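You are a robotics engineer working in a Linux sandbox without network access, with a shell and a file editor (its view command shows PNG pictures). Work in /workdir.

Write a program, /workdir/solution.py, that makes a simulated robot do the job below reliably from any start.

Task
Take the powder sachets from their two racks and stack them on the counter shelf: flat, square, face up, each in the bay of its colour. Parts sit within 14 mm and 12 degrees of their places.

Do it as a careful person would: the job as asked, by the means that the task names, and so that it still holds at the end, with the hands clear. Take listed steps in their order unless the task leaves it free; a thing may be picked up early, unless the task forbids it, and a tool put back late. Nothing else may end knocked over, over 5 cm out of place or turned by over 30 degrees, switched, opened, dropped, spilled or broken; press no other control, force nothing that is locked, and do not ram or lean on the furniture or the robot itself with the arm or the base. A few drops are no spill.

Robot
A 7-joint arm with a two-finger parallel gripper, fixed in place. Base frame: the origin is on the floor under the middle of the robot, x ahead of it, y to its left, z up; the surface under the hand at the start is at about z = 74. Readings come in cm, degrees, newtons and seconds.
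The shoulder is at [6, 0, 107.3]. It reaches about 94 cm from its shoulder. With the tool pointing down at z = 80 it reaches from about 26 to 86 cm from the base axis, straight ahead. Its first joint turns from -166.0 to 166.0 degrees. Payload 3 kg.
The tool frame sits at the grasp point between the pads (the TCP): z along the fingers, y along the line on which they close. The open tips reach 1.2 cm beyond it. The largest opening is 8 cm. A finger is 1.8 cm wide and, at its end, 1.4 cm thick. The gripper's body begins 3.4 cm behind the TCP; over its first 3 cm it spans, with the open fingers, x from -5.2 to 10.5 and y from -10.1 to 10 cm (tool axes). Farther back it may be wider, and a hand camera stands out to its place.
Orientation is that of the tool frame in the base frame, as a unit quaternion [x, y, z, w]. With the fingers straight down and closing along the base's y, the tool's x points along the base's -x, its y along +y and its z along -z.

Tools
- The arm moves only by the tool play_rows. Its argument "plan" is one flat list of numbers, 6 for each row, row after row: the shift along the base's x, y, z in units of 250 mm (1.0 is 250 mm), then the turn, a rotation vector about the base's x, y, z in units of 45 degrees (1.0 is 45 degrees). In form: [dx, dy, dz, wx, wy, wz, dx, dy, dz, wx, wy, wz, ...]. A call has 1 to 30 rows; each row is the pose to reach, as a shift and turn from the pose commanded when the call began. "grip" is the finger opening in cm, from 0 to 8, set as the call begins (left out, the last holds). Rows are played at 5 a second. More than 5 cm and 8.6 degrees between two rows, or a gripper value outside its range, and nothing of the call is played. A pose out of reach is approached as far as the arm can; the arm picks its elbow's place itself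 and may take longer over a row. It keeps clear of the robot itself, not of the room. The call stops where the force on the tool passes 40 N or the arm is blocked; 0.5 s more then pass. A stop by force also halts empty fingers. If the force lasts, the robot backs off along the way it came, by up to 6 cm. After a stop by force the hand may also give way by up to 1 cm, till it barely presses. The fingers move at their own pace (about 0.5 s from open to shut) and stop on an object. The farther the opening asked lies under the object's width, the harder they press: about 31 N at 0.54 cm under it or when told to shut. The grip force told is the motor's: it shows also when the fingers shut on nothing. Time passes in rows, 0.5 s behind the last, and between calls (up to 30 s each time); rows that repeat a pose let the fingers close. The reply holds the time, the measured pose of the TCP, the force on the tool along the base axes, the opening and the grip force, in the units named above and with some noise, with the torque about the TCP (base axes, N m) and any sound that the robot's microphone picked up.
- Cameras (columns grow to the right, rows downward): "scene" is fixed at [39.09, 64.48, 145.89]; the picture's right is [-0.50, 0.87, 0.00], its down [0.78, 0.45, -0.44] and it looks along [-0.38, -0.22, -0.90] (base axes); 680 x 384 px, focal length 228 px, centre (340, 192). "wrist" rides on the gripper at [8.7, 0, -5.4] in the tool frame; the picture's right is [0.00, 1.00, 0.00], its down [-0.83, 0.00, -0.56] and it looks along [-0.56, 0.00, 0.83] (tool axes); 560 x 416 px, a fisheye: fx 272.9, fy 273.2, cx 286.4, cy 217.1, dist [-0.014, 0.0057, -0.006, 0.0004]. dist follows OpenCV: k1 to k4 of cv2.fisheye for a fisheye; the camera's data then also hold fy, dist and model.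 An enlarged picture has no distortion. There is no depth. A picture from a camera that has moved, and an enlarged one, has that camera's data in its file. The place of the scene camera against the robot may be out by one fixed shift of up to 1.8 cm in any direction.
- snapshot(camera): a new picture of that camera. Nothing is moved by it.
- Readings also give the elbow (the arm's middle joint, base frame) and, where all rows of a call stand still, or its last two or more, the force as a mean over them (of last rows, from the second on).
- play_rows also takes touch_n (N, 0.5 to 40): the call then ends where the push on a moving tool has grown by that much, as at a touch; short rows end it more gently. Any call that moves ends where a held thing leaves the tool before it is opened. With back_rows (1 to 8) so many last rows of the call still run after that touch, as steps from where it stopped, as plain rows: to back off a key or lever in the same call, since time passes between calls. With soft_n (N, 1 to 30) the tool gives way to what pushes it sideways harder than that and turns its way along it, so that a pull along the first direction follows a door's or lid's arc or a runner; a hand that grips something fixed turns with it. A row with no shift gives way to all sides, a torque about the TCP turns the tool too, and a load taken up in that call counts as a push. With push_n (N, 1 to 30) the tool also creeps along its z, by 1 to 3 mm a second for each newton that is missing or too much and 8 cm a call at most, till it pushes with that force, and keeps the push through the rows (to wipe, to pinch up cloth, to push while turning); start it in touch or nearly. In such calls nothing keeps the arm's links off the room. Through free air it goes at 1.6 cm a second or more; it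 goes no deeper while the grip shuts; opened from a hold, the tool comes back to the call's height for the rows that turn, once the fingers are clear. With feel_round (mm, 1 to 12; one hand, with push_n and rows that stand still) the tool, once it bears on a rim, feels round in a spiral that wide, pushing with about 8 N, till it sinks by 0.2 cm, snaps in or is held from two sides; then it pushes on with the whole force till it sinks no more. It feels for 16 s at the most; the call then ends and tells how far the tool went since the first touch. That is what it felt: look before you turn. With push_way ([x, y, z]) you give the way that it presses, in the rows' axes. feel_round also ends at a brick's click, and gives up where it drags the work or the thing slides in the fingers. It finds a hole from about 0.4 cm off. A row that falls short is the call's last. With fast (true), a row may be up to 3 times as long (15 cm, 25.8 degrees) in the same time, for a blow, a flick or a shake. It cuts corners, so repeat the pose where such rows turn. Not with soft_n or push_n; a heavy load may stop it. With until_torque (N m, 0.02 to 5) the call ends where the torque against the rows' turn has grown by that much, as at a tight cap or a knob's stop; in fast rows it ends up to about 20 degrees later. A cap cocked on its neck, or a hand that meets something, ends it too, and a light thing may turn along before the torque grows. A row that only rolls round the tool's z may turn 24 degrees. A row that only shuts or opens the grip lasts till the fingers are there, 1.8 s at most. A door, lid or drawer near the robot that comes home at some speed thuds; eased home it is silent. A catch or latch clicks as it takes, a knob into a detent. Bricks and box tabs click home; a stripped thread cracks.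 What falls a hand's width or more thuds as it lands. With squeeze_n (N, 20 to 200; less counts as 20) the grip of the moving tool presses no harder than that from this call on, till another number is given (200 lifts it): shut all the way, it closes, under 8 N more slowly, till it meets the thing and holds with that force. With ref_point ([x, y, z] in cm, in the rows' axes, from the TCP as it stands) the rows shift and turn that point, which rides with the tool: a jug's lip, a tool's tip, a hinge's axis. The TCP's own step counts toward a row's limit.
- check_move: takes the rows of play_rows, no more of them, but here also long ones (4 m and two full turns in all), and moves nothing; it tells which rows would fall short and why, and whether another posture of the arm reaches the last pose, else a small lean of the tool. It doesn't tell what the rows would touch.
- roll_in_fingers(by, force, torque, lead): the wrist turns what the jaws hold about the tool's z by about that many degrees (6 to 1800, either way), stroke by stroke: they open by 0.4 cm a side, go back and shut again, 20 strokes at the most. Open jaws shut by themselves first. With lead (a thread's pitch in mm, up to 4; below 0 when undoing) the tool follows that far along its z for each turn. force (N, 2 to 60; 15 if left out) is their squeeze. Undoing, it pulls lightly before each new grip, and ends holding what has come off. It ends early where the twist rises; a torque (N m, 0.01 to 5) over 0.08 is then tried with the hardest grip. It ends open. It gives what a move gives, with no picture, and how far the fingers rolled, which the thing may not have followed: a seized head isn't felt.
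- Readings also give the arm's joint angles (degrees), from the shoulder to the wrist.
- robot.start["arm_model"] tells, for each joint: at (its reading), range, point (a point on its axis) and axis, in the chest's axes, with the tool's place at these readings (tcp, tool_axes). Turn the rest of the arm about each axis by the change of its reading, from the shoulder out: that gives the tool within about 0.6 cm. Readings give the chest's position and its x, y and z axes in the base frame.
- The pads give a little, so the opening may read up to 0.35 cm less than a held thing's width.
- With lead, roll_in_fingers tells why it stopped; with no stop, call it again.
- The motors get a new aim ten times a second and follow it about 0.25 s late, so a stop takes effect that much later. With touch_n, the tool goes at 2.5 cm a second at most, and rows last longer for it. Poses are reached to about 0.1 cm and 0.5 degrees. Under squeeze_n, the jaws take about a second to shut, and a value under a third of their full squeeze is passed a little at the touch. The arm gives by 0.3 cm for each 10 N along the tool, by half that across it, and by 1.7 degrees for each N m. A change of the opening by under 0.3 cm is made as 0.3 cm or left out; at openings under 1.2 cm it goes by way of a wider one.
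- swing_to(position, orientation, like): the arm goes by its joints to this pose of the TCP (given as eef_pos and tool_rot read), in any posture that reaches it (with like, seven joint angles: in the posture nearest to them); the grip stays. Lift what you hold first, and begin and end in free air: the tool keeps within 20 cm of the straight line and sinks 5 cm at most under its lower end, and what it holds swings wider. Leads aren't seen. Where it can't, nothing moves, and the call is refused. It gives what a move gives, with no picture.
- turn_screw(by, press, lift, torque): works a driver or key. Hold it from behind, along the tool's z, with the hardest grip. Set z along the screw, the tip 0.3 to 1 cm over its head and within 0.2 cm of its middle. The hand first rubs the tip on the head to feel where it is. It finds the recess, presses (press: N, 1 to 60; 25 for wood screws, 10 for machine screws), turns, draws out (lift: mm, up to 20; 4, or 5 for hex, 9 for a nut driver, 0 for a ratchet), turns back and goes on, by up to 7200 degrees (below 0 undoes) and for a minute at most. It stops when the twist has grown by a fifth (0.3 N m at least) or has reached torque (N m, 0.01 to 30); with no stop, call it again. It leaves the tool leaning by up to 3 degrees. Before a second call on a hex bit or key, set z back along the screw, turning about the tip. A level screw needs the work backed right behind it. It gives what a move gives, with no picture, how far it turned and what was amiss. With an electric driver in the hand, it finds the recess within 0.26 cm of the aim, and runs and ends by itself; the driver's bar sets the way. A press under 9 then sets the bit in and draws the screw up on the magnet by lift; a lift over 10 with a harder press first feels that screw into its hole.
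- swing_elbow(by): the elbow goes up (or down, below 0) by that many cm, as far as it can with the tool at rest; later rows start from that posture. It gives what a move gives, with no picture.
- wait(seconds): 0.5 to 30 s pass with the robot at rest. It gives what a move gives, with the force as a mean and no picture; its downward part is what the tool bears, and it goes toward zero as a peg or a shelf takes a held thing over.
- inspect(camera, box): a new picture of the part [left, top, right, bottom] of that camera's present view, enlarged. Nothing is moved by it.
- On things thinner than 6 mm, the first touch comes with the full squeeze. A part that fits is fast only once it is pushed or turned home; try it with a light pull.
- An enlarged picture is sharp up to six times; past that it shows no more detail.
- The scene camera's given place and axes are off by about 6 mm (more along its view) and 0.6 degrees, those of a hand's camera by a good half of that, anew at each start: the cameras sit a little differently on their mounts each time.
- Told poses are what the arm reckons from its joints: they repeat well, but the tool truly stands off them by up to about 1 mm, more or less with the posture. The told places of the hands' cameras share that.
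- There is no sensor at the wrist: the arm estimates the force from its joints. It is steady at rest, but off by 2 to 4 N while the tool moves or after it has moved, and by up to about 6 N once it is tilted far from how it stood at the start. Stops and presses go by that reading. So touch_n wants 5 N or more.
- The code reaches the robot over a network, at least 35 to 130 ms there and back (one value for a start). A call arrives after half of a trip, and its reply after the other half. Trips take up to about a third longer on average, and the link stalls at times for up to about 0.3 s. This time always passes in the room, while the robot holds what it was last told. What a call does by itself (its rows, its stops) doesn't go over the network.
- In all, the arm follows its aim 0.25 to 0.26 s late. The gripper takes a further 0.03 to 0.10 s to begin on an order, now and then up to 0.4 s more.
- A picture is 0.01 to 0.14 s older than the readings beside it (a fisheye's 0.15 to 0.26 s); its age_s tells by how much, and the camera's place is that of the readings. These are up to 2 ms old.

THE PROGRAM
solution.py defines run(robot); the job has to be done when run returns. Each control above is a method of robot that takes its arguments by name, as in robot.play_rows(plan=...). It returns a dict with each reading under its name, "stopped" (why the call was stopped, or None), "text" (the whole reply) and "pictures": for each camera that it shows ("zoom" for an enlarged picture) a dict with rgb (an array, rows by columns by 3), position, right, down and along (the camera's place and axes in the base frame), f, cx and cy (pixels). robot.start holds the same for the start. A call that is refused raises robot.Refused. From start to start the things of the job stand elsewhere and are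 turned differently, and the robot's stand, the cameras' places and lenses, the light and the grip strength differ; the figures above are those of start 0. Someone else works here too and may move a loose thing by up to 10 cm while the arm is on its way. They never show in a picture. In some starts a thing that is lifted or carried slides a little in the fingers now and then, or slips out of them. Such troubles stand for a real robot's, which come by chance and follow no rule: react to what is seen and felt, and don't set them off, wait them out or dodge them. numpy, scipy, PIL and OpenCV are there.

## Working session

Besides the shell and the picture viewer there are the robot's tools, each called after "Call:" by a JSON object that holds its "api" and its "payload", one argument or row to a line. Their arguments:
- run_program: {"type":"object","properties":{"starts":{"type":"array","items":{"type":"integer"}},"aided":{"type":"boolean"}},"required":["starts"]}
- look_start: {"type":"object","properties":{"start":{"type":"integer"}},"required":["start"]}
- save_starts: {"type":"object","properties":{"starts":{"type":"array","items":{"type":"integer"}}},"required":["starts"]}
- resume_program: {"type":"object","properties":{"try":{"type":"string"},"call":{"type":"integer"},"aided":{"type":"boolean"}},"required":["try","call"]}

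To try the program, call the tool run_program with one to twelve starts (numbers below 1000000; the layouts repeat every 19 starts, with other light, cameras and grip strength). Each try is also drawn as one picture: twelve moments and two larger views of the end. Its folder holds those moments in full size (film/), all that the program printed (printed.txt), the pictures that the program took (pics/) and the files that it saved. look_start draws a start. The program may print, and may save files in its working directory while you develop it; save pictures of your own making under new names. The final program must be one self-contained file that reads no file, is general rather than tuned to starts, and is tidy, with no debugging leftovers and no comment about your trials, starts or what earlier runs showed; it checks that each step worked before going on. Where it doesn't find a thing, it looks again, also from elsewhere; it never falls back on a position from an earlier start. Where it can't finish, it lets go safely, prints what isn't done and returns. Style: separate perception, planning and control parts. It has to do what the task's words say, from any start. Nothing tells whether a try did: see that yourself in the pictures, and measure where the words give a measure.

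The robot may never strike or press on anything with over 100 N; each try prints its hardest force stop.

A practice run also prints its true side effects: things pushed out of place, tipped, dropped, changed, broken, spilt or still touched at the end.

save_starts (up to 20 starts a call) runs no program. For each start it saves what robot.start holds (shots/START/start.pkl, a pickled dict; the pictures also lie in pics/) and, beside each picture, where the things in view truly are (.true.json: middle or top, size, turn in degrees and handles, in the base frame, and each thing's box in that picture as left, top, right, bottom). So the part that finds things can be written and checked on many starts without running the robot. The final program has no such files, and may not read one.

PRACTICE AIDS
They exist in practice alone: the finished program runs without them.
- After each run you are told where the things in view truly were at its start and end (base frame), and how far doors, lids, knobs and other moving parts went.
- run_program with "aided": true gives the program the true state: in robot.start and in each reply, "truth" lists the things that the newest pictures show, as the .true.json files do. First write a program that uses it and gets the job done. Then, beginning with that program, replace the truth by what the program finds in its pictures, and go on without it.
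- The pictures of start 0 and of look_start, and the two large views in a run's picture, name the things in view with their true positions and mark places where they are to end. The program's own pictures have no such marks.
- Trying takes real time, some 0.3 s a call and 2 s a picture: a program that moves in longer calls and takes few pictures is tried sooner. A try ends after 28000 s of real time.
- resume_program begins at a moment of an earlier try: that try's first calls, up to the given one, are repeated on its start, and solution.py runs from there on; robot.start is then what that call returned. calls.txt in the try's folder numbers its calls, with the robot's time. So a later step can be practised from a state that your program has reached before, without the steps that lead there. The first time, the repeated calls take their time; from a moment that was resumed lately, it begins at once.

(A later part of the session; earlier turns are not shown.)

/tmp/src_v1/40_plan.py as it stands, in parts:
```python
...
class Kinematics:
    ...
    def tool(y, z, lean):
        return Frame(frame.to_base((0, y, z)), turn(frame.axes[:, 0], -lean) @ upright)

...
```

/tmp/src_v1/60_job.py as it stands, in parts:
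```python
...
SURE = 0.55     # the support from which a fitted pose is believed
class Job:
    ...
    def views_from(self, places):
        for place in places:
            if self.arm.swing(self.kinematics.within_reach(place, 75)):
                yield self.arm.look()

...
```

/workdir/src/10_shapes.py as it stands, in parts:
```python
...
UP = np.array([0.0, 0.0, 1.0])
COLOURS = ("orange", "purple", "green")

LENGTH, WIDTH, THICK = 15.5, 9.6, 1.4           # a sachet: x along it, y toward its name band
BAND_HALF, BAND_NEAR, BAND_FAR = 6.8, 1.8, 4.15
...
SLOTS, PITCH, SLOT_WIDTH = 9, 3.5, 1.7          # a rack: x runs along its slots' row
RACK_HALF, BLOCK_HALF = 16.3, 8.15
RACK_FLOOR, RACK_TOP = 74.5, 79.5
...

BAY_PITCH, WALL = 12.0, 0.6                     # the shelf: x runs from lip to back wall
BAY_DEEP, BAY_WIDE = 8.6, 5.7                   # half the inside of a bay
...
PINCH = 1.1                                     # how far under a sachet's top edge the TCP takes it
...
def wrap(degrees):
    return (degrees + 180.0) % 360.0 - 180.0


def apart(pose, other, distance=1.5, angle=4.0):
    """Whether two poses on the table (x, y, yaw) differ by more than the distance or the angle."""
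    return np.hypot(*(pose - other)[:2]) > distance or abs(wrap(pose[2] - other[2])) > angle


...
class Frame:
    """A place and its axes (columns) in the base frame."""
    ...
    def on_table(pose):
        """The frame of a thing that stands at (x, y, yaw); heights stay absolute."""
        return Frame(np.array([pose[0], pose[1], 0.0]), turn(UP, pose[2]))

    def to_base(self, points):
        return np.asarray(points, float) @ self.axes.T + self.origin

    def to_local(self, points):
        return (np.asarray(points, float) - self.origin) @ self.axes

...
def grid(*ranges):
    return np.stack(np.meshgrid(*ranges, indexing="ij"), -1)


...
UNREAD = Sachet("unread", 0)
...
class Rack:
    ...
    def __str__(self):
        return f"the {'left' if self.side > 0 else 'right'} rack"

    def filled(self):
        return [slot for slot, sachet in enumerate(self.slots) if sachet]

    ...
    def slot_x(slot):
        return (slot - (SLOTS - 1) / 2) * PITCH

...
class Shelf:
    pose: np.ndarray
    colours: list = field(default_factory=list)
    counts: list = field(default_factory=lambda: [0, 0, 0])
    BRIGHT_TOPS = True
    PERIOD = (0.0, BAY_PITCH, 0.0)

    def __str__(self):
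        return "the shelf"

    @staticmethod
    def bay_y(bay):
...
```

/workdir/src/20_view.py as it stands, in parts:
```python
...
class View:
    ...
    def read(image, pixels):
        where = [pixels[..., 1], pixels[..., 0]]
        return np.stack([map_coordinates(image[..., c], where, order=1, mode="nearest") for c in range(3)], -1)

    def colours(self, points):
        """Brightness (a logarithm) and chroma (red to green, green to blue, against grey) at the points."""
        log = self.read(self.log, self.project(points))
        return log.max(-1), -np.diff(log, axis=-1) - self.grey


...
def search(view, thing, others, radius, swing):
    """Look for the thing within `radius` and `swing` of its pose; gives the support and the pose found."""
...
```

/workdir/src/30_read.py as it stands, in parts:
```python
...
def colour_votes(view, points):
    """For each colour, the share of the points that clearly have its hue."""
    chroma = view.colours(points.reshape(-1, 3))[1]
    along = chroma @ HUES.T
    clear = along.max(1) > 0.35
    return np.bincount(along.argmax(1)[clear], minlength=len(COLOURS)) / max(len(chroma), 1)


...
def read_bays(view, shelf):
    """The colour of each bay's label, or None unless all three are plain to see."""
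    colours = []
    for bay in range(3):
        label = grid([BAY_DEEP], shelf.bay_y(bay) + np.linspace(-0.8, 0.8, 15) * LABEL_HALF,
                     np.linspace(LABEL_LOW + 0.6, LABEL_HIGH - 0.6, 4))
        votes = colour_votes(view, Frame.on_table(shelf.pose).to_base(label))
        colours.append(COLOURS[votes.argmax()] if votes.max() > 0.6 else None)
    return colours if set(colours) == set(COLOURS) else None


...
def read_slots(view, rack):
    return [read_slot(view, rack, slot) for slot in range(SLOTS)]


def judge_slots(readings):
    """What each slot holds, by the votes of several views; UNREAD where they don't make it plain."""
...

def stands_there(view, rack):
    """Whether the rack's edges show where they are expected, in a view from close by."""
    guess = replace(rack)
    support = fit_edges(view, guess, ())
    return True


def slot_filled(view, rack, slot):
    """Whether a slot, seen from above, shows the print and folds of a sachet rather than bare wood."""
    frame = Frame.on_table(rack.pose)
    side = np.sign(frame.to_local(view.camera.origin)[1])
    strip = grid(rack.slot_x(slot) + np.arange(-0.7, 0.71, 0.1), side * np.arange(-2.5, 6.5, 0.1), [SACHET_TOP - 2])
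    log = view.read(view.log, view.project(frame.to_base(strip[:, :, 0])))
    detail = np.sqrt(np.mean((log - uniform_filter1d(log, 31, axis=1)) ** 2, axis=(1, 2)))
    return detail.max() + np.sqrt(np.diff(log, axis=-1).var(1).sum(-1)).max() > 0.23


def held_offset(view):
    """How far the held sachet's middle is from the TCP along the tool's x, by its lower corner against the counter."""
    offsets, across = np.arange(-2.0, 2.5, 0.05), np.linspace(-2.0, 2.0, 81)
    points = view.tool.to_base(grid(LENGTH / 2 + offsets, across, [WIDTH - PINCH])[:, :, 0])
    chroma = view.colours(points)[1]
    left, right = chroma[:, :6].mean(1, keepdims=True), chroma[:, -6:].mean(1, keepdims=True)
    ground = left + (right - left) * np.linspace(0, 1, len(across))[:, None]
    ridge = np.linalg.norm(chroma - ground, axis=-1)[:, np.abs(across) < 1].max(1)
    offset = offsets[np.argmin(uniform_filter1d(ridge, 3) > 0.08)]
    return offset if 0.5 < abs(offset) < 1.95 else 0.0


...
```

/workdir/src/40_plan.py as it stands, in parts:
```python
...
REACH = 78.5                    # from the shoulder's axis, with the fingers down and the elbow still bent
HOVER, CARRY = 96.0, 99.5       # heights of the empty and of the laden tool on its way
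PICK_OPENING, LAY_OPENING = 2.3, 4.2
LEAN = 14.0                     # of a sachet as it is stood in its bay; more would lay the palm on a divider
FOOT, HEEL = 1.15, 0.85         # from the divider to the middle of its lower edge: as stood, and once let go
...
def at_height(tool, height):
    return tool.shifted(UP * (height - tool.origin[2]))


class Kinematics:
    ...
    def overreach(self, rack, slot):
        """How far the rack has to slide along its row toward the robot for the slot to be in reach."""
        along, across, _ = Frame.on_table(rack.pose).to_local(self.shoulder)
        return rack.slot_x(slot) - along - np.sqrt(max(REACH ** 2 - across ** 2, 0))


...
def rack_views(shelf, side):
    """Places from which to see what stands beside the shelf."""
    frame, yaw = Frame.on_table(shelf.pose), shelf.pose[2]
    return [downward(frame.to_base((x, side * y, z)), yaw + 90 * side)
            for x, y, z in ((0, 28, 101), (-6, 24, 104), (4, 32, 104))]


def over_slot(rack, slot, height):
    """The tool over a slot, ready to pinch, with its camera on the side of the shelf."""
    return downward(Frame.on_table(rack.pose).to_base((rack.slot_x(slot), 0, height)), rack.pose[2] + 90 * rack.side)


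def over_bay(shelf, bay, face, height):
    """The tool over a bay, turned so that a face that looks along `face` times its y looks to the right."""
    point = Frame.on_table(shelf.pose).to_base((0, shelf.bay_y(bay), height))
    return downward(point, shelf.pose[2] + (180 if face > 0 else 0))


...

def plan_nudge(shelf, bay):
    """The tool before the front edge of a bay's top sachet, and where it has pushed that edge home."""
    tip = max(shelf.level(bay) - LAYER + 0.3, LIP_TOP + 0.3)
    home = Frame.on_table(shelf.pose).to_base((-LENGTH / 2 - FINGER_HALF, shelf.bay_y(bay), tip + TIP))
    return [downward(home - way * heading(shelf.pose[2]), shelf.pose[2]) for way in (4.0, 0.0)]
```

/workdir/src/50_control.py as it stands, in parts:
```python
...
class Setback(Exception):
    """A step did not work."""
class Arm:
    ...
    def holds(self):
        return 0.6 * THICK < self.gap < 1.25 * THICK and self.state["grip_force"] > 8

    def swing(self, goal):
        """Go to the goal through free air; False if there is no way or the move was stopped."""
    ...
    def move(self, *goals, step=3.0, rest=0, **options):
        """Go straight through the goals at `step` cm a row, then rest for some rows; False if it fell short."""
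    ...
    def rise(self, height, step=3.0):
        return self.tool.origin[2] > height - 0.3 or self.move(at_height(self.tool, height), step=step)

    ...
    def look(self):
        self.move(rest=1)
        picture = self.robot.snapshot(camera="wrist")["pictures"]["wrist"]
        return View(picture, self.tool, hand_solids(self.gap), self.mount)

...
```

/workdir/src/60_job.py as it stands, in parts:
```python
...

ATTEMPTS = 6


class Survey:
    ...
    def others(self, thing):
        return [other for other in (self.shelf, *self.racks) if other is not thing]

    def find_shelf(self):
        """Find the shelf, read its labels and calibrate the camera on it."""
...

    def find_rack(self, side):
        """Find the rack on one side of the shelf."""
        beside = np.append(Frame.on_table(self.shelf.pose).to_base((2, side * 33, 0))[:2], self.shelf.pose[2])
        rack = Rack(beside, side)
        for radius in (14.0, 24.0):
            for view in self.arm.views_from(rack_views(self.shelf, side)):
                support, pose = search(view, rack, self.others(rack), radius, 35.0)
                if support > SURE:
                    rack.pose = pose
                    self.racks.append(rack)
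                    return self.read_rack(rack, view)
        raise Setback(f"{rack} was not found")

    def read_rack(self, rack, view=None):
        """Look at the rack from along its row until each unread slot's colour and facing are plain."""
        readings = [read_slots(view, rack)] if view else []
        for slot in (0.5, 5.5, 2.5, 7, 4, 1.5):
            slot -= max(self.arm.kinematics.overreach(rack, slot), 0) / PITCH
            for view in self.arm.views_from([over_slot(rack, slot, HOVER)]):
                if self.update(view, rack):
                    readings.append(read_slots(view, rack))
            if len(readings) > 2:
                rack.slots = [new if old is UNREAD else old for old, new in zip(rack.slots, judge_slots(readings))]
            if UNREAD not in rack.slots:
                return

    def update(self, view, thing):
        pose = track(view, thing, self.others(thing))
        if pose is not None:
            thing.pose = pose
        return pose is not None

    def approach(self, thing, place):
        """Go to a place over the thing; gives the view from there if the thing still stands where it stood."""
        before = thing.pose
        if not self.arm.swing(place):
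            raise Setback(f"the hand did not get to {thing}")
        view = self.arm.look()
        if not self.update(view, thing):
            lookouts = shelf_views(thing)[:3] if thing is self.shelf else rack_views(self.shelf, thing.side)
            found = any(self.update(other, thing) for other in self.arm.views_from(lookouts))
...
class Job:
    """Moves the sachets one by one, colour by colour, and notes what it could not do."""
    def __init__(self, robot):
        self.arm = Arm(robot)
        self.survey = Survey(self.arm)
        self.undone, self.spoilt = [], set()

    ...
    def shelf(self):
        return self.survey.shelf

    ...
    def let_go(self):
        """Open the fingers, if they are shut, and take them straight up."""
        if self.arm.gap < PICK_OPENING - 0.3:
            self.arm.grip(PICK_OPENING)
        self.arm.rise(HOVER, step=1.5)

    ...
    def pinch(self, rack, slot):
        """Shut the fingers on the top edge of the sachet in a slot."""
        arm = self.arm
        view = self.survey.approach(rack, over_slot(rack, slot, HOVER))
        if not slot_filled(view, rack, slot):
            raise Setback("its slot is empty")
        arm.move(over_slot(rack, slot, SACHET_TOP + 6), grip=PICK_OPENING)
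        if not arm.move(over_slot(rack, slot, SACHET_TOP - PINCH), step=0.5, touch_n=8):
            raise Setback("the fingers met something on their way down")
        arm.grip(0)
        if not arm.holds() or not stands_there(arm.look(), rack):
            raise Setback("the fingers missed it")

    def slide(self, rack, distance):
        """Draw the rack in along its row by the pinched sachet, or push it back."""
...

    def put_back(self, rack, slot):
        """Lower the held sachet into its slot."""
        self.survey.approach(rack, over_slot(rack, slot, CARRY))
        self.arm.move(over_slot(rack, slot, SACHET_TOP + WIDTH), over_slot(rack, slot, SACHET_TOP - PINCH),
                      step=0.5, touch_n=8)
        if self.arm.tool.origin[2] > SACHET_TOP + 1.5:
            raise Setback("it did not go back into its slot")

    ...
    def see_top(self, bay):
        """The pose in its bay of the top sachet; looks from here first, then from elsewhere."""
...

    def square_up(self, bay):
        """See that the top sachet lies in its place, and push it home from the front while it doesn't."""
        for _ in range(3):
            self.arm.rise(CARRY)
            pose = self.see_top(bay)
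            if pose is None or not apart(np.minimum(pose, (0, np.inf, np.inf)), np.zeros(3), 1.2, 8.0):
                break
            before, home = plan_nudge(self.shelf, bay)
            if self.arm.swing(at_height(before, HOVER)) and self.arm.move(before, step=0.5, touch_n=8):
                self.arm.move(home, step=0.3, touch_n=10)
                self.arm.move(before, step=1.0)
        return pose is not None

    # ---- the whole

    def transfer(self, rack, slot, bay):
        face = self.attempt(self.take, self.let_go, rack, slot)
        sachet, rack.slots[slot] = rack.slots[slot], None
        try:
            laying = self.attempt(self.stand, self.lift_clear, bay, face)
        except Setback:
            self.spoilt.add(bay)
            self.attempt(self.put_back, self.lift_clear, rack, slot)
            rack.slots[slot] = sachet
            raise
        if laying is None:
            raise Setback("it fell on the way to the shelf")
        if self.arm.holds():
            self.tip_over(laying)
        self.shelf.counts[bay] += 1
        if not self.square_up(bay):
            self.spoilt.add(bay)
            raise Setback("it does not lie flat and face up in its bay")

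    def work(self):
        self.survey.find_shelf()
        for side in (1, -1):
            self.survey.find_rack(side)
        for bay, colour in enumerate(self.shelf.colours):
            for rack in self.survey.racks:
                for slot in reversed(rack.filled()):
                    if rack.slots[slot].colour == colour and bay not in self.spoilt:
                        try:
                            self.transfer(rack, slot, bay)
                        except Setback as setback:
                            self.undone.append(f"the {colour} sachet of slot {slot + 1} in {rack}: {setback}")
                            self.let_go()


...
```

```bash
cd /workdir && python3 - <<'EOF'
p='src/30_read.py'; s=open(p).read()
a=s.index('def stands_there'); b=s.index('def slot_filled')
s=s[:a]+s[b:]
s=s.replace('''def held_offset(''','''def pinched_right(view, colour):
    """Whether the fingers are on a seam of that colour, with the rack's side where it should be from there."""
    seam = view.tool.to_base(grid(np.arange(3.5, 7, 0.05), np.arange(-0.25, 0.26, 0.05), [-PINCH]))
    side = grid(BLOCK_HALF + np.array([-1.0, 1.0]), [-2, -1.75, -1.5, 1.5, 1.75, 2], [view.tool.origin[2] - RACK_TOP])
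    wood, counter = np.linalg.norm(view.colours(view.tool.to_base(side[:, :, 0]))[1], axis=-1).mean(1)
    return colour_votes(view, seam)[COLOURS.index(colour)] > 0.08 and wood > counter + 0.1


def held_offset(''')
open(p,'w').write(s)

p='src/60_job.py'; s=open(p).read()
s=s.replace('''        if not arm.holds() or not stands_there(arm.look(), rack):''','''        if not arm.holds() or not pinched_right(arm.look(), rack.slots[slot].colour):''')
s=s.replace("ATTEMPTS = 6\n","ATTEMPTS = 6        # at each step\nROUNDS = 2          # through all the sachets\n")
a=s.index('    def find_rack'); b=s.index('    def update')
s=s[:a]+'''    def find_rack(self, side):
        """Find the rack on one side of the shelf, and read it."""
        beside = np.append(Frame.on_table(self.shelf.pose).to_base((2, side * 33, 0))[:2], self.shelf.pose[2])
        rack = Rack(beside, side)
        for radius in (14.0, 24.0):
            for view in self.arm.views_from(rack_views(self.shelf, side)):
                support, pose = search(view, rack, self.others(rack), radius, 35.0)
                if support > SURE:
                    rack.pose = pose
                    self.racks.append(rack)
                    return self.read_rack(rack, [read_slots(view, rack)])
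        raise Setback(f"{rack} was not found")

    def row_views(self, rack, slots):
        """Views of the rack from over these slots, or from over the last place of its row that is in reach."""
        for slot in slots:
            slot -= max(self.arm.kinematics.overreach(rack, slot), 0) / PITCH
            for view in self.arm.views_from([over_slot(rack, slot, HOVER)]):
                if self.update(view, rack):
                    yield view

    def read_rack(self, rack, readings):
        """Add readings from along the rack's row until each unread slot's colour and facing are plain."""
        for view in self.row_views(rack, (0.5, 5.5, 2.5, 7, 4, 1.5)):
            readings.append(read_slots(view, rack))
            if len(readings) > 2:
                rack.slots = [new if old is UNREAD else old for old, new in zip(rack.slots, judge_slots(readings))]
            if UNREAD not in rack.slots:
                return

    def recount(self, rack):
        """Look into the slots again, for sachets that are gone from theirs or have dropped into another."""
        for view in self.row_views(rack, (7, 4, 1)):
            under = Frame.on_table(rack.pose).to_local(view.tool.origin)[0]
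            for slot, sachet in enumerate(rack.slots):
                if abs(rack.slot_x(slot) - under) < 1.15 * PITCH:
                    rack.slots[slot] = (sachet or UNREAD) if slot_filled(view, rack, slot) else None
        if UNREAD in rack.slots:
            self.read_rack(rack, [])

'''+s[b:]
s=s.replace("self.undone, self.spoilt = [], set()","self.setbacks = {}      # the last one of each task that is still open\n        self.closed = set()     # bays on which nothing more may be laid")
s=s.replace("self.spoilt","self.closed")
s=s.replace('''    def put_back(self, rack, slot):''','''    def return_rack(self, rack):
        """Push back a rack that is still drawn in."""
        known = [slot for slot in rack.filled() if rack.slots[slot] is not UNREAD]
        if not known:
            raise Setback("it holds no sachet to push it by")
        self.pinch(rack, known[0])
        self.slide(rack, -min(rack.drawn, -self.arm.kinematics.overreach(rack, known[0])))
        self.let_go()

    def put_back(self, rack, slot):''')
s=s[:s.index('    def work(self):')]
s+='''    def perform(self, task, step, *arguments):
        """Do a step; if it fails, let go, note that and leave the way free for the next."""
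        self.setbacks.pop(task, None)
        try:
            step(*arguments)
        except Setback as setback:
            self.setbacks[task] = setback
            self.let_go()

    def fill(self, bay):
        colour = self.shelf.colours[bay]
        for rack in self.survey.racks:
            for slot in reversed(rack.filled()):
                if rack.slots[slot].colour == colour and bay not in self.closed:
                    self.perform(f"the {colour} sachet from slot {slot + 1} of {rack}", self.transfer, rack, slot, bay)

    def work(self):
        survey = self.survey
        survey.find_shelf()
        for side in (1, -1):
            self.perform(f"the sachets on the {SIDES[side]}", survey.find_rack, side)
        for _ in range(ROUNDS):
            if any(rack.filled() for rack in survey.racks):
                for bay in range(BAYS):
                    self.fill(bay)
                for rack in survey.racks:
                    survey.recount(rack)
        for rack in survey.racks:
            if rack.drawn > 1.5:
                self.perform(f"pushing back {rack}", self.attempt, self.return_rack, self.let_go, rack)
        for bay, colour in enumerate(self.shelf.colours):
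            if self.shelf.counts[bay] and self.arm.swing(over_bay(self.shelf, bay, -1, CARRY)):
                self.perform(f"the {colour} stack", self.square_up, bay)

    def report(self):
        lines = [f"{task}: {setback}" for task, setback in self.setbacks.items()]
        lines += [f"{len(rack.filled())} sachets are left in {rack}" for rack in self.survey.racks if rack.filled()]
        return "\\n".join(f"Not done: {line}" for line in lines) or f"Done: {sum(self.shelf.counts)} sachets are stacked."


def run(robot):
    job = Job(robot)
    job.perform("the job", job.work)
    job.arm.rise(PARK)
    print(job.report())
'''
a=s.index('    def square_up'); b=s.index('    # ---- the whole')
s=s[:a]+'''    def square_up(self, bay):
        """See that the top sachet lies in its place, and push it home from the front while it doesn't."""
        arm = self.arm
        for left in reversed(range(3)):
            arm.rise(CARRY)
            pose = self.see_top(bay)
            if pose is None:
                self.closed.add(bay)
                raise Setback("the top sachet does not lie flat and face up")
            if not needs_nudge(pose):
                return
            before, home = plan_nudge(self.shelf, bay)
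            if left and arm.swing(at_height(before, HOVER)) and arm.move(before, step=0.5, touch_n=8):
                arm.move(home, step=0.3, touch_n=10)
                arm.move(before, step=1.0)
        raise Setback("the top sachet lies askew or too far forward")

'''+s[b:]
s=s.replace('''        if not self.square_up(bay):
            self.closed.add(bay)
            raise Setback("it does not lie flat and face up in its bay")
''','''        self.square_up(bay)
''')
open(p,'w').write(s)

p='src/40_plan.py'; s=open(p).read()
s=s.replace("HOVER, CARRY = 96.0, 99.5       # heights of the empty and of the laden tool on its way\n","HOVER, CARRY = 96.0, 99.5       # heights of the empty and of the laden tool on its way\nPARK = 108.0\n")
s=s.replace('''def plan_nudge(''','''def needs_nudge(pose):
    """Whether a sachet at this pose in its bay is askew, or too far toward the front, where no wall holds it."""
    return pose[0] < -0.75 or abs(pose[2]) > 7


def plan_nudge(''')
open(p,'w').write(s)

p='src/10_shapes.py'; s=open(p).read()
s=s.replace('''COLOURS = ("orange", "purple", "green")
''','''COLOURS = ("orange", "purple", "green")
SIDES = {1: "left", -1: "right"}
''').replace('''f"the {'left' if self.side > 0 else 'right'} rack"''','''f"the {SIDES[self.side]} rack"''')
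s=s.replace("BAY_PITCH, WALL = 12.0, 0.6                     #","BAYS, BAY_PITCH, WALL = 3, 12.0, 0.6            #").replace("for bay in range(3)","for bay in range(BAYS)").replace("lambda: [0, 0, 0]","lambda: [0] * BAYS")
s=s.replace("def apart(pose, other, distance=1.5, angle=4.0):\n    \"\"\"Whether two poses on the table (x, y, yaw) differ by more than the distance or the angle.\"\"\"\n    return np.hypot(*(pose - other)[:2]) > distance or abs(wrap(pose[2] - other[2])) > angle","def apart(pose, other):\n    \"\"\"Whether two poses on the table (x, y, yaw) differ by more than the errors of seeing them.\"\"\"\n    return np.hypot(*(pose - other)[:2]) > 1.5 or abs(wrap(pose[2] - other[2])) > 4.0")
open(p,'w').write(s)
p='src/30_read.py'; s=open(p).read()
s=s.replace("for bay in range(3)","for bay in range(BAYS)")
open(p,'w').write(s)
EOF
dev/build.sh
cat > dev/sum.sh <<'EOF'
#!/bin/sh
cd /workdir; python3 dev/acc.py $1 $2
for d in runs/$1_start*; do echo "$d: $(grep judge_slots $d/out.txt | awk '{printf "%s(%s) ", $2, $3}') maxdrawn $(grep '== transfer' $d/out.txt | awk '{if($NF>m)m=$NF}END{print m+0}') stood $(grep '^stood' $d/out.txt | awk 'NR==1{a=$2;b=$2}{if($2<a)a=$2;if($2>b)b=$2}END{print a,b}') offs $(grep held_offset $d/out.txt | grep -v ' 0.0$' | tr '\n' ' ') $(tail -1 $d/out.txt)"; grep '!!' $d/out.txt | cut -c1-120 | sort | uniq -c; grep 'left the tool' $d/out.txt | cut -c1-50; done
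EOF
chmod +x dev/sum.sh
```

```text
(no output)
```

Call:
{"api": "run_program", "payload": {
  "starts": [4,6,8,9,10,11],
  "aided": true
}}

```text
start 4: the program ran to its end; ended at 704 s after 448 calls; force stops 0; side effects: none; picture: runs/013_start4/film.png
truly, at the start (base frame, cm): washing powder sachet middle [35.9, 40.2, 79.3], turned -90.0 degrees; washing powder sachet middle [39.4, 39.7, 79.3], turned -90.0 degrees; washing powder sachet middle [42.8, 39.3, 79.3], turned -90.0 degrees; washing powder sachet middle [46.3, 38.9, 79.3], turned -90.0 degrees; washing powder sachet middle [49.8, 38.5, 79.3], turned -90.0 degrees; washing powder sachet middle [53.3, 38.0, 79.3], turned -90.0 degrees; washing powder sachet middle [56.7, 37.6, 79.3], turned -90.0 degrees; washing powder sachet middle [60.2, 37.2, 79.3], turned -90.0 degrees; washing powder sachet middle [63.7, 36.7, 79.3], turned -90.0 degrees; washing powder sachet middle [37.6, -25.3, 79.3], turned 0.0 degrees; washing powder sachet middle [41.0, -26.2, 79.3], turned 0.0 degrees; washing powder sachet middle [44.4, -27.1, 79.3], turned 0.0 degrees; washing powder sachet middle [47.7, -28.0, 79.3], turned 0.0 degrees; washing powder sachet middle [51.1, -28.9, 79.3], turned 0.0 degrees; washing powder sachet middle [54.5, -29.8, 79.3], turned 0.0 degrees; washing powder sachet middle [57.9, -30.7, 79.3], turned 0.0 degrees
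truly, at the end (base frame, cm): washing powder sachet middle [51.8, 15.2, 78.4], turned -89.0 degrees; washing powder sachet middle [51.8, 3.2, 78.4], turned -90.0 degrees; washing powder sachet middle [51.7, -8.8, 78.4], turned -89.0 degrees; washing powder sachet middle [51.5, 3.3, 76.9], turned -90.0 degrees; washing powder sachet middle [52.5, -8.4, 82.8], turned -90.0 degrees; washing powder sachet middle [51.9, 15.3, 82.8], turned -90.0 degrees; washing powder sachet middle [52.1, 3.2, 82.7], turned -90.0 degrees; washing powder sachet middle [51.5, 15.2, 81.3], turned -90.0 degrees; washing powder sachet middle [52.6, -7.2, 81.3], turned -90.0 degrees; washing powder sachet middle [52.0, 3.4, 81.3], turned -91.0 degrees; washing powder sachet middle [52.5, -8.6, 79.9], turned -90.0 degrees; washing powder sachet middle [52.5, 3.2, 79.8], turned -90.0 degrees; washing powder sachet middle [52.5, 15.3, 79.9], turned -90.0 degrees; counter shelf middle [51.7, 3.9, 79.5], turned -90.0 degrees; slotted sachet rack middle [51.4, -29.0, 76.7], turned -105.0 degrees; leaflet middle [81.5, 9.8, 87.3], turned -99.0 degrees
Done: 18 sachets are stacked.

start 6: the program ran to its end; ended at 714 s after 442 calls; force stops 0; side effects: none; picture: runs/013_start6/film.png
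truly, at the start (base frame, cm): washing powder sachet middle [14.2, 42.7, 79.3], turned 0.0 degrees; washing powder sachet middle [16.6, 45.2, 79.3], turned 0.0 degrees; washing powder sachet middle [19.0, 47.7, 79.3], turned 0.0 degrees; washing powder sachet middle [21.4, 50.2, 79.3], turned 0.0 degrees; washing powder sachet middle [23.8, 52.8, 79.3], turned 0.0 degrees; washing powder sachet middle [26.3, 55.3, 79.3], turned 0.0 degrees; washing powder sachet middle [28.7, 57.8, 79.3], turned 0.0 degrees; washing powder sachet middle [31.1, 60.4, 79.3], turned 0.0 degrees; washing powder sachet middle [33.5, 62.9, 79.3], turned 0.0 degrees; washing powder sachet middle [57.2, -6.1, 79.3], turned 0.0 degrees; washing powder sachet middle [59.9, -3.9, 79.3], turned 0.0 degrees; washing powder sachet middle [62.5, -1.6, 79.3], turned 0.0 degrees; washing powder sachet middle [65.2, 0.6, 79.3], turned 0.0 degrees; washing powder sachet middle [67.9, 2.9, 79.3], turned 0.0 degrees; washing powder sachet middle [70.6, 5.2, 79.3], turned 0.0 degrees; washing powder sachet middle [73.2, 7.4, 79.3], turned 0.0 degrees
truly, at the end (base frame, cm): washing powder sachet middle [36.4, 36.7, 78.4], turned -44.0 degrees; washing powder sachet middle [45.1, 28.4, 78.4], turned -44.0 degrees; washing powder sachet middle [53.4, 19.7, 78.4], turned -45.0 degrees; washing powder sachet middle [44.5, 27.9, 76.9], turned -45.0 degrees; washing powder sachet middle [36.2, 36.6, 76.9], turned -45.0 degrees; washing powder sachet middle [52.9, 19.9, 75.5], turned -45.0 degrees; washing powder sachet middle [44.6, 28.2, 75.5], turned -45.0 degrees; washing powder sachet middle [53.4, 19.8, 82.7], turned -45.0 degrees; washing powder sachet middle [36.5, 37.1, 82.7], turned -45.0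 degrees; washing powder sachet middle [44.9, 28.1, 82.7], turned -45.0 degrees; washing powder sachet middle [36.4, 37.1, 81.3], turned -46.0 degrees; washing powder sachet middle [53.2, 19.8, 81.3], turned -45.0 degrees; washing powder sachet middle [44.9, 28.4, 81.3], turned -45.0 degrees; washing powder sachet middle [53.9, 20.3, 79.8], turned -45.0 degrees; washing powder sachet middle [45.4, 28.7, 79.8], turned -45.0 degrees; washing powder sachet middle [36.8, 37.1, 79.8], turned -45.0 degrees
Done: 18 sachets are stacked.

start 8: the program ran to its end; ended at 696 s after 442 calls; force stops 0; side effects: none; picture: runs/013_start8/film.png
truly, at the start (base frame, cm): washing powder sachet middle [4.6, 53.6, 79.3], turned 0.0 degrees; washing powder sachet middle [7.3, 55.9, 79.3], turned 0.0 degrees; washing powder sachet middle [9.9, 58.2, 79.3], turned 0.0 degrees; washing powder sachet middle [12.6, 60.4, 79.3], turned 0.0 degrees; washing powder sachet middle [15.3, 62.7, 79.3], turned 0.0 degrees; washing powder sachet middle [17.9, 65.0, 79.3], turned 0.0 degrees; washing powder sachet middle [20.6, 67.3, 79.3], turned 0.0 degrees; washing powder sachet middle [23.2, 69.5, 79.3], turned 0.0 degrees; washing powder sachet middle [25.9, 71.8, 79.3], turned 0.0 degrees; washing powder sachet middle [54.1, 2.5, 79.3], turned 0.0 degrees; washing powder sachet middle [56.4, 5.2, 79.3], turned 0.0 degrees; washing powder sachet middle [58.6, 7.9, 79.3], turned 0.0 degrees; washing powder sachet middle [60.8, 10.6, 79.3], turned 0.0 degrees; washing powder sachet middle [63.0, 13.4, 79.3], turned 0.0 degrees; washing powder sachet middle [65.3, 16.1, 79.3], turned 0.0 degrees; washing powder sachet middle [67.5, 18.8, 79.3], turned 0.0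 degrees
truly, at the end (base frame, cm): washing powder sachet middle [32.8, 47.5, 78.4], turned -44.0 degrees; washing powder sachet middle [41.3, 38.7, 78.4], turned -45.0 degrees; washing powder sachet middle [41.1, 38.8, 77.0], turned -45.0 degrees; washing powder sachet middle [31.5, 48.2, 77.0], turned -45.0 degrees; washing powder sachet middle [49.5, 30.2, 77.0], turned -45.0 degrees; washing powder sachet middle [32.7, 47.4, 75.5], turned -45.0 degrees; washing powder sachet middle [49.6, 30.6, 75.5], turned -45.0 degrees; washing powder sachet middle [49.7, 30.1, 82.7], turned -45.0 degrees; washing powder sachet middle [32.4, 48.2, 82.7], turned -45.0 degrees; washing powder sachet middle [41.6, 39.0, 82.7], turned -45.0 degrees; washing powder sachet middle [32.5, 47.3, 81.3], turned -44.0 degrees; washing powder sachet middle [49.5, 30.7, 81.3], turned -45.0 degrees; washing powder sachet middle [41.2, 39.2, 81.3], turned -45.0 degrees; washing powder sachet middle [50.4, 30.9, 79.8], turned -45.0 degrees; washing powder sachet middle [41.8, 39.3, 79.8], turned -45.0 degrees; washing powder sachet middle [32.3, 49.0, 79.8], turned -45.0 degrees
Done: 18 sachets are stacked.

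start 9: the program ran to its end; ended at 693 s after 436 calls; force stops 0; side effects: none; picture: runs/013_start9/film.png
truly, at the start (base frame, cm): washing powder sachet middle [10.5, 63.5, 79.3], turned 0.0 degrees; washing powder sachet middle [12.8, 66.1, 79.3], turned 0.0 degrees; washing powder sachet middle [15.1, 68.8, 79.3], turned 0.0 degrees; washing powder sachet middle [17.4, 71.4, 79.3], turned 0.0 degrees; washing powder sachet middle [19.7, 74.1, 79.3], turned 0.0 degrees; washing powder sachet middle [21.9, 76.7, 79.3], turned 0.0 degrees; washing powder sachet middle [24.2, 79.4, 79.3], turned 0.0 degrees; washing powder sachet middle [26.5, 82.0, 79.3], turned 0.0 degrees; washing powder sachet middle [28.8, 84.7, 79.3], turned 0.0 degrees; washing powder sachet middle [58.5, 19.9, 79.3], turned -45.0 degrees; washing powder sachet middle [61.4, 21.9, 79.3], turned -45.0 degrees; washing powder sachet middle [64.3, 23.8, 79.3], turned -45.0 degrees; washing powder sachet middle [67.2, 25.8, 79.3], turned -45.0 degrees; washing powder sachet middle [70.1, 27.7, 79.3], turned -45.0 degrees; washing powder sachet middle [73.1, 29.7, 79.3], turned -45.0 degrees; washing powder sachet middle [76.0, 31.7, 79.3], turned -45.0 degrees
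truly, at the end (base frame, cm): washing powder sachet middle [36.1, 57.8, 78.4], turned -45.0 degrees; washing powder sachet middle [44.5, 49.2, 78.4], turned -45.0 degrees; washing powder sachet middle [15.2, 68.9, 79.3], turned -133.0 degrees; washing powder sachet middle [36.2, 57.9, 77.0], turned -45.0 degrees; washing powder sachet middle [22.0, 76.9, 79.3], turned -133.0 degrees; washing powder sachet middle [26.6, 82.2, 79.3], turned -133.0 degrees; washing powder sachet middle [58.7, 19.9, 79.3], turned 56.0 degrees; washing powder sachet middle [36.4, 57.9, 81.3], turned -45.0 degrees; washing powder sachet middle [44.9, 49.6, 82.8], turned -45.0 degrees; washing powder sachet middle [53.1, 41.3, 80.2], turned 44.0 degrees; washing powder sachet middle [70.3, 27.9, 79.3], turned 55.0 degrees; washing powder sachet middle [44.8, 49.4, 81.3], turned -45.0 degrees; washing powder sachet middle [76.1, 31.9, 79.3], turned 55.0 degrees; washing powder sachet middle [36.9, 58.4, 79.9], turned -45.0 degrees; counter shelf middle [44.4, 49.9, 79.5], turned -45.0 degrees; leaflet middle [64.5, 77.1, 87.3], turned -46.0 degrees
Not done: the orange sachet from slot 4 of the right rack: it fell on the way to the shelf
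Not done: the green sachet from slot 8 of the left rack: it met something on its way down
Not done: 3 sachets are left in the left rack
Not done: 3 sachets are left in the right rack

start 10: the program ran to its end; ended at 725 s after 454 calls; force stops 0; side effects: none; picture: runs/013_start10/film.png
truly, at the start (base frame, cm): washing powder sachet middle [13.8, 60.9, 79.3], turned 0.0 degrees; washing powder sachet middle [15.9, 63.7, 79.3], turned 0.0 degrees; washing powder sachet middle [18.0, 66.5, 79.3], turned 0.0 degrees; washing powder sachet middle [20.0, 69.3, 79.3], turned 0.0 degrees; washing powder sachet middle [22.1, 72.1, 79.3], turned 0.0 degrees; washing powder sachet middle [24.2, 75.0, 79.3], turned 0.0 degrees; washing powder sachet middle [26.3, 77.8, 79.3], turned 0.0 degrees; washing powder sachet middle [28.3, 80.6, 79.3], turned 0.0 degrees; washing powder sachet middle [30.4, 83.4, 79.3], turned 0.0 degrees; washing powder sachet middle [57.4, 14.1, 79.3], turned 0.0 degrees; washing powder sachet middle [59.4, 17.0, 79.3], turned 0.0 degrees; washing powder sachet middle [61.4, 19.9, 79.3], turned 0.0 degrees; washing powder sachet middle [63.4, 22.7, 79.3], turned 0.0 degrees; washing powder sachet middle [65.4, 25.6, 79.3], turned 0.0 degrees; washing powder sachet middle [67.4, 28.5, 79.3], turned 0.0 degrees; washing powder sachet middle [69.3, 31.4, 79.3], turned 0.0 degrees
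truly, at the end (base frame, cm): washing powder sachet middle [33.0, 54.5, 78.4], turned -45.0 degrees; washing powder sachet middle [41.7, 46.2, 78.4], turned -45.0 degrees; washing powder sachet middle [49.8, 37.4, 78.4], turned -44.0 degrees; washing powder sachet middle [32.7, 54.5, 77.0], turned -45.0 degrees; washing powder sachet middle [49.8, 37.5, 77.0], turned -45.0 degrees; washing powder sachet middle [49.6, 37.5, 75.5], turned -45.0 degrees; washing powder sachet middle [40.9, 46.0, 75.5], turned -45.0 degrees; washing powder sachet middle [50.1, 37.5, 82.7], turned -45.0 degrees; washing powder sachet middle [32.9, 54.4, 82.8], turned -45.0 degrees; washing powder sachet middle [41.4, 45.9, 82.7], turned -45.0 degrees; washing powder sachet middle [32.5, 54.6, 81.3], turned -46.0 degrees; washing powder sachet middle [49.9, 37.6, 81.3], turned -45.0 degrees; washing powder sachet middle [41.3, 46.0, 81.3], turned -45.0 degrees; washing powder sachet middle [50.3, 38.0, 79.9], turned -45.0 degrees; washing powder sachet middle [41.9, 46.5, 79.8], turned -45.0 degrees; washing powder sachet middle [33.4, 55.1, 79.9], turned -45.0 degrees
Done: 18 sachets are stacked.

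start 11: the program ran to its end; ended at 737 s after 454 calls; force stops 0; side effects: st green on the floor; picture: runs/013_start11/film.png
truly, at the start (base frame, cm): washing powder sachet middle [25.4, 47.2, 79.3], turned -45.0 degrees; washing powder sachet middle [28.2, 49.3, 79.3], turned -45.0 degrees; washing powder sachet middle [31.0, 51.4, 79.3], turned -45.0 degrees; washing powder sachet middle [33.9, 53.4, 79.3], turned -45.0 degrees; washing powder sachet middle [36.7, 55.5, 79.3], turned -45.0 degrees; washing powder sachet middle [39.5, 57.6, 79.3], turned -45.0 degrees; washing powder sachet middle [42.3, 59.6, 79.3], turned -45.0 degrees; washing powder sachet middle [45.2, 61.7, 79.3], turned -45.0 degrees; washing powder sachet middle [48.0, 63.7, 79.3], turned -45.0 degrees; washing powder sachet middle [71.0, -7.3, 79.3], turned -45.0 degrees; washing powder sachet middle [73.0, -4.4, 79.3], turned -45.0 degrees; washing powder sachet middle [74.9, -1.4, 79.3], turned -45.0 degrees; washing powder sachet middle [76.8, 1.5, 79.3], turned -45.0 degrees; washing powder sachet middle [78.7, 4.4, 79.3], turned -45.0 degrees; washing powder sachet middle [80.6, 7.3, 79.3], turned -45.0 degrees; washing powder sachet middle [82.5, 10.3, 79.3], turned -45.0 degrees
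truly, at the end (base frame, cm): washing powder sachet middle [46.7, 33.4, 78.4], turned -43.0 degrees; washing powder sachet middle [55.4, 24.6, 78.4], turned -44.0 degrees; washing powder sachet middle [63.6, 15.8, 78.4], turned -43.0 degrees; washing powder sachet middle [55.4, 24.7, 76.9], turned -45.0 degrees; washing powder sachet middle [46.0, 33.8, 76.9], turned -43.0 degrees; washing powder sachet middle [63.7, 16.0, 77.0], turned -45.0 degrees; washing powder sachet middle [46.6, 33.0, 75.5], turned -45.0 degrees; washing powder sachet middle [63.4, 16.1, 75.5], turned -45.0 degrees; washing powder sachet middle [55.0, 24.7, 75.5], turned -45.0 degrees; washing powder sachet middle [64.0, 16.1, 81.3], turned -45.0 degrees; washing powder sachet middle [47.1, 33.3, 82.7], turned -45.0 degrees; washing powder sachet middle [55.6, 24.8, 82.7], turned -45.0 degrees; washing powder sachet middle [46.9, 33.1, 81.3], turned -45.0 degrees; washing powder sachet middle [55.5, 24.9, 81.3], turned -45.0 degrees; washing powder sachet middle [64.3, 16.6, 79.9], turned -45.0 degrees; washing powder sachet middle [55.7, 24.9, 79.8], turned -46.0 degrees
Not done: the green sachet from slot 5 of the right rack: it fell on the way to the shelf
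```

```bash
cd /workdir && dev/sum.sh 013
```

```text
013_start4 n 16 worst 1.03 (2, 4) yaw 1 tilt 0
013_start6 n 16 worst 0.92 (2, 3) yaw 1 tilt 0
013_start8 n 16 worst 1.02 (2, 3) yaw 1 tilt 0
013_start9 n 10 worst 0.72 (1, 2) yaw 89 tilt 42
013_start10 n 17 worst 0.92 (1, 3) yaw 1 tilt 0
013_start11 n 16 worst 5.97 (2, -52) yaw 14 tilt 0
runs/013_start10: ?pGPOgOGP(3) OpGPOgOGP(4) gOPoGPGpO(3)  maxdrawn 9.12 stood 0.223 0.403 offs held_offset -0.55  cpu 26.048
runs/013_start11: OpGPOgOGP(3) gOPoGPGpO(3)  maxdrawn 4.837 stood 0.253 0.483 offs  cpu 25.503
      1 !! SETBACK it fell on the way to the shelf
      1 !! SETBACK it slipped out of the fingers
   #390 play_ 651.5 [78.45, 3.88, 90.25] F [0.0, -
runs/013_start4: ?pGPOgO?P(3) OpGPOgO?P(4) OpGPOgO?P(5) OpGPOgOGP(6) gOPoGPGpO(3)  maxdrawn 0 stood 0.243 0.383 offs  cpu 25.094
runs/013_start6: ?pGPOgOGP(3) OpGPOgOGP(4) gOPoGPGpO(3)  maxdrawn 0 stood 0.213 0.373 offs  cpu 25.408
runs/013_start8: OpGPO?OGP(3) OpGPOgOGP(4) gOPoGPGpO(3)  maxdrawn 0 stood 0.253 0.413 offs  cpu 25.553
runs/013_start9: ?pGPO?OGP(3) OpGPOgOGP(4) gO?oGPGpO(3) gO?oGPGpO(4) gOPoGPGpO(5)  maxdrawn 10.217 stood 0.263 0.363 offs held_offset -0.65  cpu 23.229
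      4 !! SETBACK it did not go back into its slot
      1 !! SETBACK it fell on the way to the shelf
      6 !! SETBACK it met something on its way down
      1 !! SETBACK the hand did not get to the shelf
   #158 swing 250.5 [56.07, 44.58, 99.77] F [-1.4,
```

```bash
cd /workdir && grep -B14 -A22 -m1 "did not get to the shelf" runs/013_start9/out.txt | cut -c1-230; echo; grep -B32 -A10 -m1 "fell on the way" runs/013_start11/out.txt | cut -c1-230
```

```text
   #148 pic
best_fit the shelf 0.888 [44.49 49.95 45.25] [-0.   -0.03  0.1 ]
match_band 0 4 79.15 0.762 [ 0.8 -0.8  0. ]
match_band 0 4 82.05 0.64 [ 0.5 -0.9  0. ]
== transfer the right rack 3 0 [4, 0, 0] drawn 5.198
   #149 swing 235.1 [63.26, 23.14, 95.98] F [-0.1, 2.0, 0.7] g 4.16 0.1 q [22, 19, 0, 110, 0, 51, 77] 
   #151 pic
best_fit the right rack 0.782 [66.09 25.08 34.71] [-0.08  0.03 -0.14]
   #152 play_ 237.9 [63.23, 23.12, 90.16] F [-0.4, 1.1, 2.5] g 2.24 0.0 q [22, 24, 0, 112, 0, 44, 77] 
   #153 play_ 241.4 [63.18, 23.08, 82.92] F [-0.6, 0.6, 3.8] g 2.24 0.2 q [23, 32, -1, 112, 0, 36, 77] 
   #154 play_ 243.0 [63.18, 23.08, 82.94] F [-0.4, 0.5, 4.4] g 1.25 21.9 q [23, 32, -1, 112, 0, 36, 77] 
   #156 pic
   #157 play_ 246.8 [63.15, 23.05, 99.56] F [1.7, -0.9, -1.8] g 1.25 21.3 q [23, 16, -1, 109, 0, 55, 78] 
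   #158 swing 250.5 [56.07, 44.58, 99.77] F [-1.4, 2.7, 1.7] g 0.0 17.3 q [40, 25, 2, 95, -1, 60, -40] the held thing left the tool; the commanded pose is now the measured o stopped: the held thing left the tool; the commanded pos
!! SETBACK the hand did not get to the shelf
   #159 swing 254.2 [40.55, 63.01, 99.51] F [0.2, -0.8, 2.7] g 0.0 17.3 q [59, 35, 3, 80, -2, 66, -163] 
   #161 pic
      T owder sachet [53.2, 41.1, 80.3] 48.0 43 [74.3, 86.2]
best_fit the shelf 0.889 [44.52 49.93 45.22] [ 0.03 -0.02 -0.03]
!! SETBACK it fell on the way to the shelf
   #162 play_ 256.8 [40.53, 63.02, 99.49] F [0.3, -0.7, 3.0] g 2.31 0.1 q [59, 35, 3, 80, -2, 66, -163] 
== transfer the right rack 1 0 [4, 0, 0] drawn 5.198
   #163 swing 263.2 [57.44, 19.02, 95.96] F [-0.5, 2.6, 1.9] g 2.31 0.1 q [25, 8, -4, 126, 1, 46, 75] 
   #165 pic
best_fit the right rack 0.73 [66.06 25.15 34.67] [-0.03  0.07 -0.04]
   #166 play_ 265.1 [57.41, 19.22, 90.08] F [-0.1, -0.3, 2.4] g 2.31 0.0 q [20, 14, 0, 127, 0, 38, 76] 
   #167 play_ 268.7 [57.43, 19.18, 83.02] F [0.3, 0.1, 2.8] g 2.31 0.2 q [20, 23, 0, 127, 0, 30, 76] 
   #168 play_ 270.2 [57.41, 19.17, 83.1] F [0.1, -0.1, 3.2] g 1.25 21.8 q [20, 23, 0, 127, 0, 30, 76] 
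   #170 pic
   #171 play_ 274.1 [57.39, 19.18, 99.46] F [0.7, 1.2, -0.4] g 1.25 21.9 q [20, 5, 0, 124, 0, 51, 76] 
   #172 swing 276.2 [31.32, 53.84, 99.49] F [0.3, 0.0, -1.2] g 1.25 22.1 q [63, 12, 2, 114, -1, 53, 20] 
   #174 pic
      H [-0.08 -0.01  3.77] 90 9.6
best_fit the shelf 0.812 [44.49 49.95 45.1 ] [-0.04  0.01 -0.13]
held_offset 0.0
   #175 play_ 279.1 [37.35, 57.07, 94.98] F [-0.3, 0.3, 1.7] g 1.25 21.6 q [65, 28, -1, 98, -14, 60, 27] 
   #176 play_ 281.1 [37.46, 57.03, 91.51] F [-0.9, 1.9, 0.3] g 1.25 22.5 q [65, 30, -1, 99, -15, 57, 28] 

   #377 play_ 634.2 [64.1, 15.98, 87.19] F [0.2, 0.8, 1.5] g 2.33 0.1 q [9, 25, 7, 116, -4, 40, -26] 
   #378 play_ 636.8 [62.42, 17.41, 84.99] F [1.0, -0.1, 0.3] g 4.25 0.1 q [10, 26, 7, 118, -5, 36, -24] 
   #379 play_ 638.4 [62.43, 17.41, 99.5] F [0.4, 0.0, -0.3] g 4.25 0.0 q [9, 12, 9, 115, -2, 54, -26] 
   #381 pic
      T owder sachet [64.2, 16.3, 79.9] -45.0 0 [79.1, 80.6]
best_fit the shelf 0.882 [54.95 25.1  44.66] [-0.05  0.05  0.07]
match_band 2 4 79.15 0.754 [ 0.4 -0.9  0. ]
match_band 2 4 82.05 0.618 [ 0.33 -0.99  1.5 ]
== transfer the right rack 4 2 [6, 6, 4] drawn 0.083
   #382 swing 642.0 [78.48, 3.91, 95.97] F [1.7, -0.6, -0.1] g 4.25 0.1 q [4, 38, -1, 80, 1, 62, 37] 
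   #384 pic
best_fit the right rack 0.757 [78.47  3.93 56.08] [ 0.01 -0.01 -0.02]
   #385 play_ 644.0 [78.47, 3.96, 90.09] F [0.3, 0.2, 1.7] g 2.33 0.1 q [4, 42, -1, 82, 1, 56, 36] 
   #386 play_ 647.6 [78.42, 3.91, 83.01] F [0.4, -0.7, 0.9] g 2.33 0.0 q [4, 48, -1, 82, 1, 49, 37] 
   #387 play_ 649.2 [78.43, 3.91, 83.03] F [0.7, -0.6, 1.1] g 1.23 26.1 q [4, 48, -1, 82, 1, 49, 37] 
   #389 pic
   #390 play_ 651.5 [78.45, 3.88, 90.25] F [0.0, -0.8, 0.2] g 0.0 18.7 q [4, 42, -2, 82, 1, 56, 37] stopped in row 5: the held thing left the tool; the commanded pose is 
!! SETBACK it slipped out of the fingers
   #391 play_ 653.1 [78.46, 3.88, 90.24] F [0.4, -0.5, 0.4] g 2.31 0.0 q [4, 42, -2, 82, 1, 56, 37] 
   #392 play_ 654.5 [78.43, 3.86, 95.98] F [1.7, -0.7, -0.3] g 2.31 0.1 q [4, 38, -2, 80, 1, 62, 37] 
   #393 swing 655.3 [78.51, 3.93, 96.0] F [0.1, -0.9, 1.0] g 2.31 0.0 q [4, 38, -2, 80, 1, 63, 36] 
   #395 pic
best_fit the right rack 0.718 [78.45  3.88 56.02] [-0.01 -0.05 -0.06]
   #396 play_ 657.4 [78.45, 3.91, 90.12] F [0.0, 0.5, 0.7] g 2.31 0.0 q [4, 42, -2, 82, 1, 56, 36] 
   #397 play_ 660.9 [78.43, 3.84, 82.99] F [0.8, 0.1, 1.0] g 2.31 0.1 q [4, 48, -2, 82, 1, 50, 36] 
   #398 play_ 662.5 [78.44, 3.85, 82.99] F [1.2, 0.2, 0.8] g 1.23 26.1 q [4, 48, -2, 82, 1, 50, 36] 
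   #400 pic
   #401 play_ 666.4 [78.38, 3.84, 99.53] F [0.4, -0.2, -1.1] g 1.23 26.1 q [5, 36, -2, 78, 1, 66, 37] 
   #402 swing 668.8 [58.75, 11.99, 99.5] F [0.3, 0.5, 0.8] g 0.48 25.6 q [10, 4, 3, 126, -1, 50, -31] 
   #404 pic
      H [-0.11  0.06  5.37] 90 9.9
best_fit the shelf 0.845 [54.97 25.05 44.65] [ 0.02 -0.05 -0.01]
!! SETBACK it fell on the way to the shelf
   #405 play_ 671.4 [58.75, 11.99, 99.47] F [0.2, 0.5, 0.7] g 2.29 0.1 q [10, 4, 3, 126, -1, 50, -31]  heard: thud, thud
== transfer the right rack 0 2 [6, 6, 4] drawn 0.083
   #406 swing 673.6 [70.61, -7.8, 96.03] F [1.1, -0.8, 0.3] g 2.29 0.0 q [-6, 24, -1, 102, 0, 54, 27] 
   #408 pic
      T owder sachet [60.1, 11.5, 0.7] -31.0 0 [0.0, 1.4]
best_fit the right rack 0.824 [78.39  3.62 55.9 ] [-0.06 -0.26 -0.12]
   #409 play_ 675.7 [70.6, -8.03, 90.1] F [0.6, 0.4, 1.0] g 2.29 0.1 q [-6, 29, -1, 104, 1, 47, 27] 
   #410 play_ 679.2 [70.56, -7.93, 82.98] F [0.7, -0.5, 1.2] g 2.29 0.0 q [-6, 36, -1, 104, 1, 39, 26] 
   #411 play_ 680.8 [70.55, -7.94, 82.95] F [1.0, -1.0, 0.7] g 1.23 26.1 q [-6, 36, -1, 104, 1, 39, 26] 
   #413 pic
```

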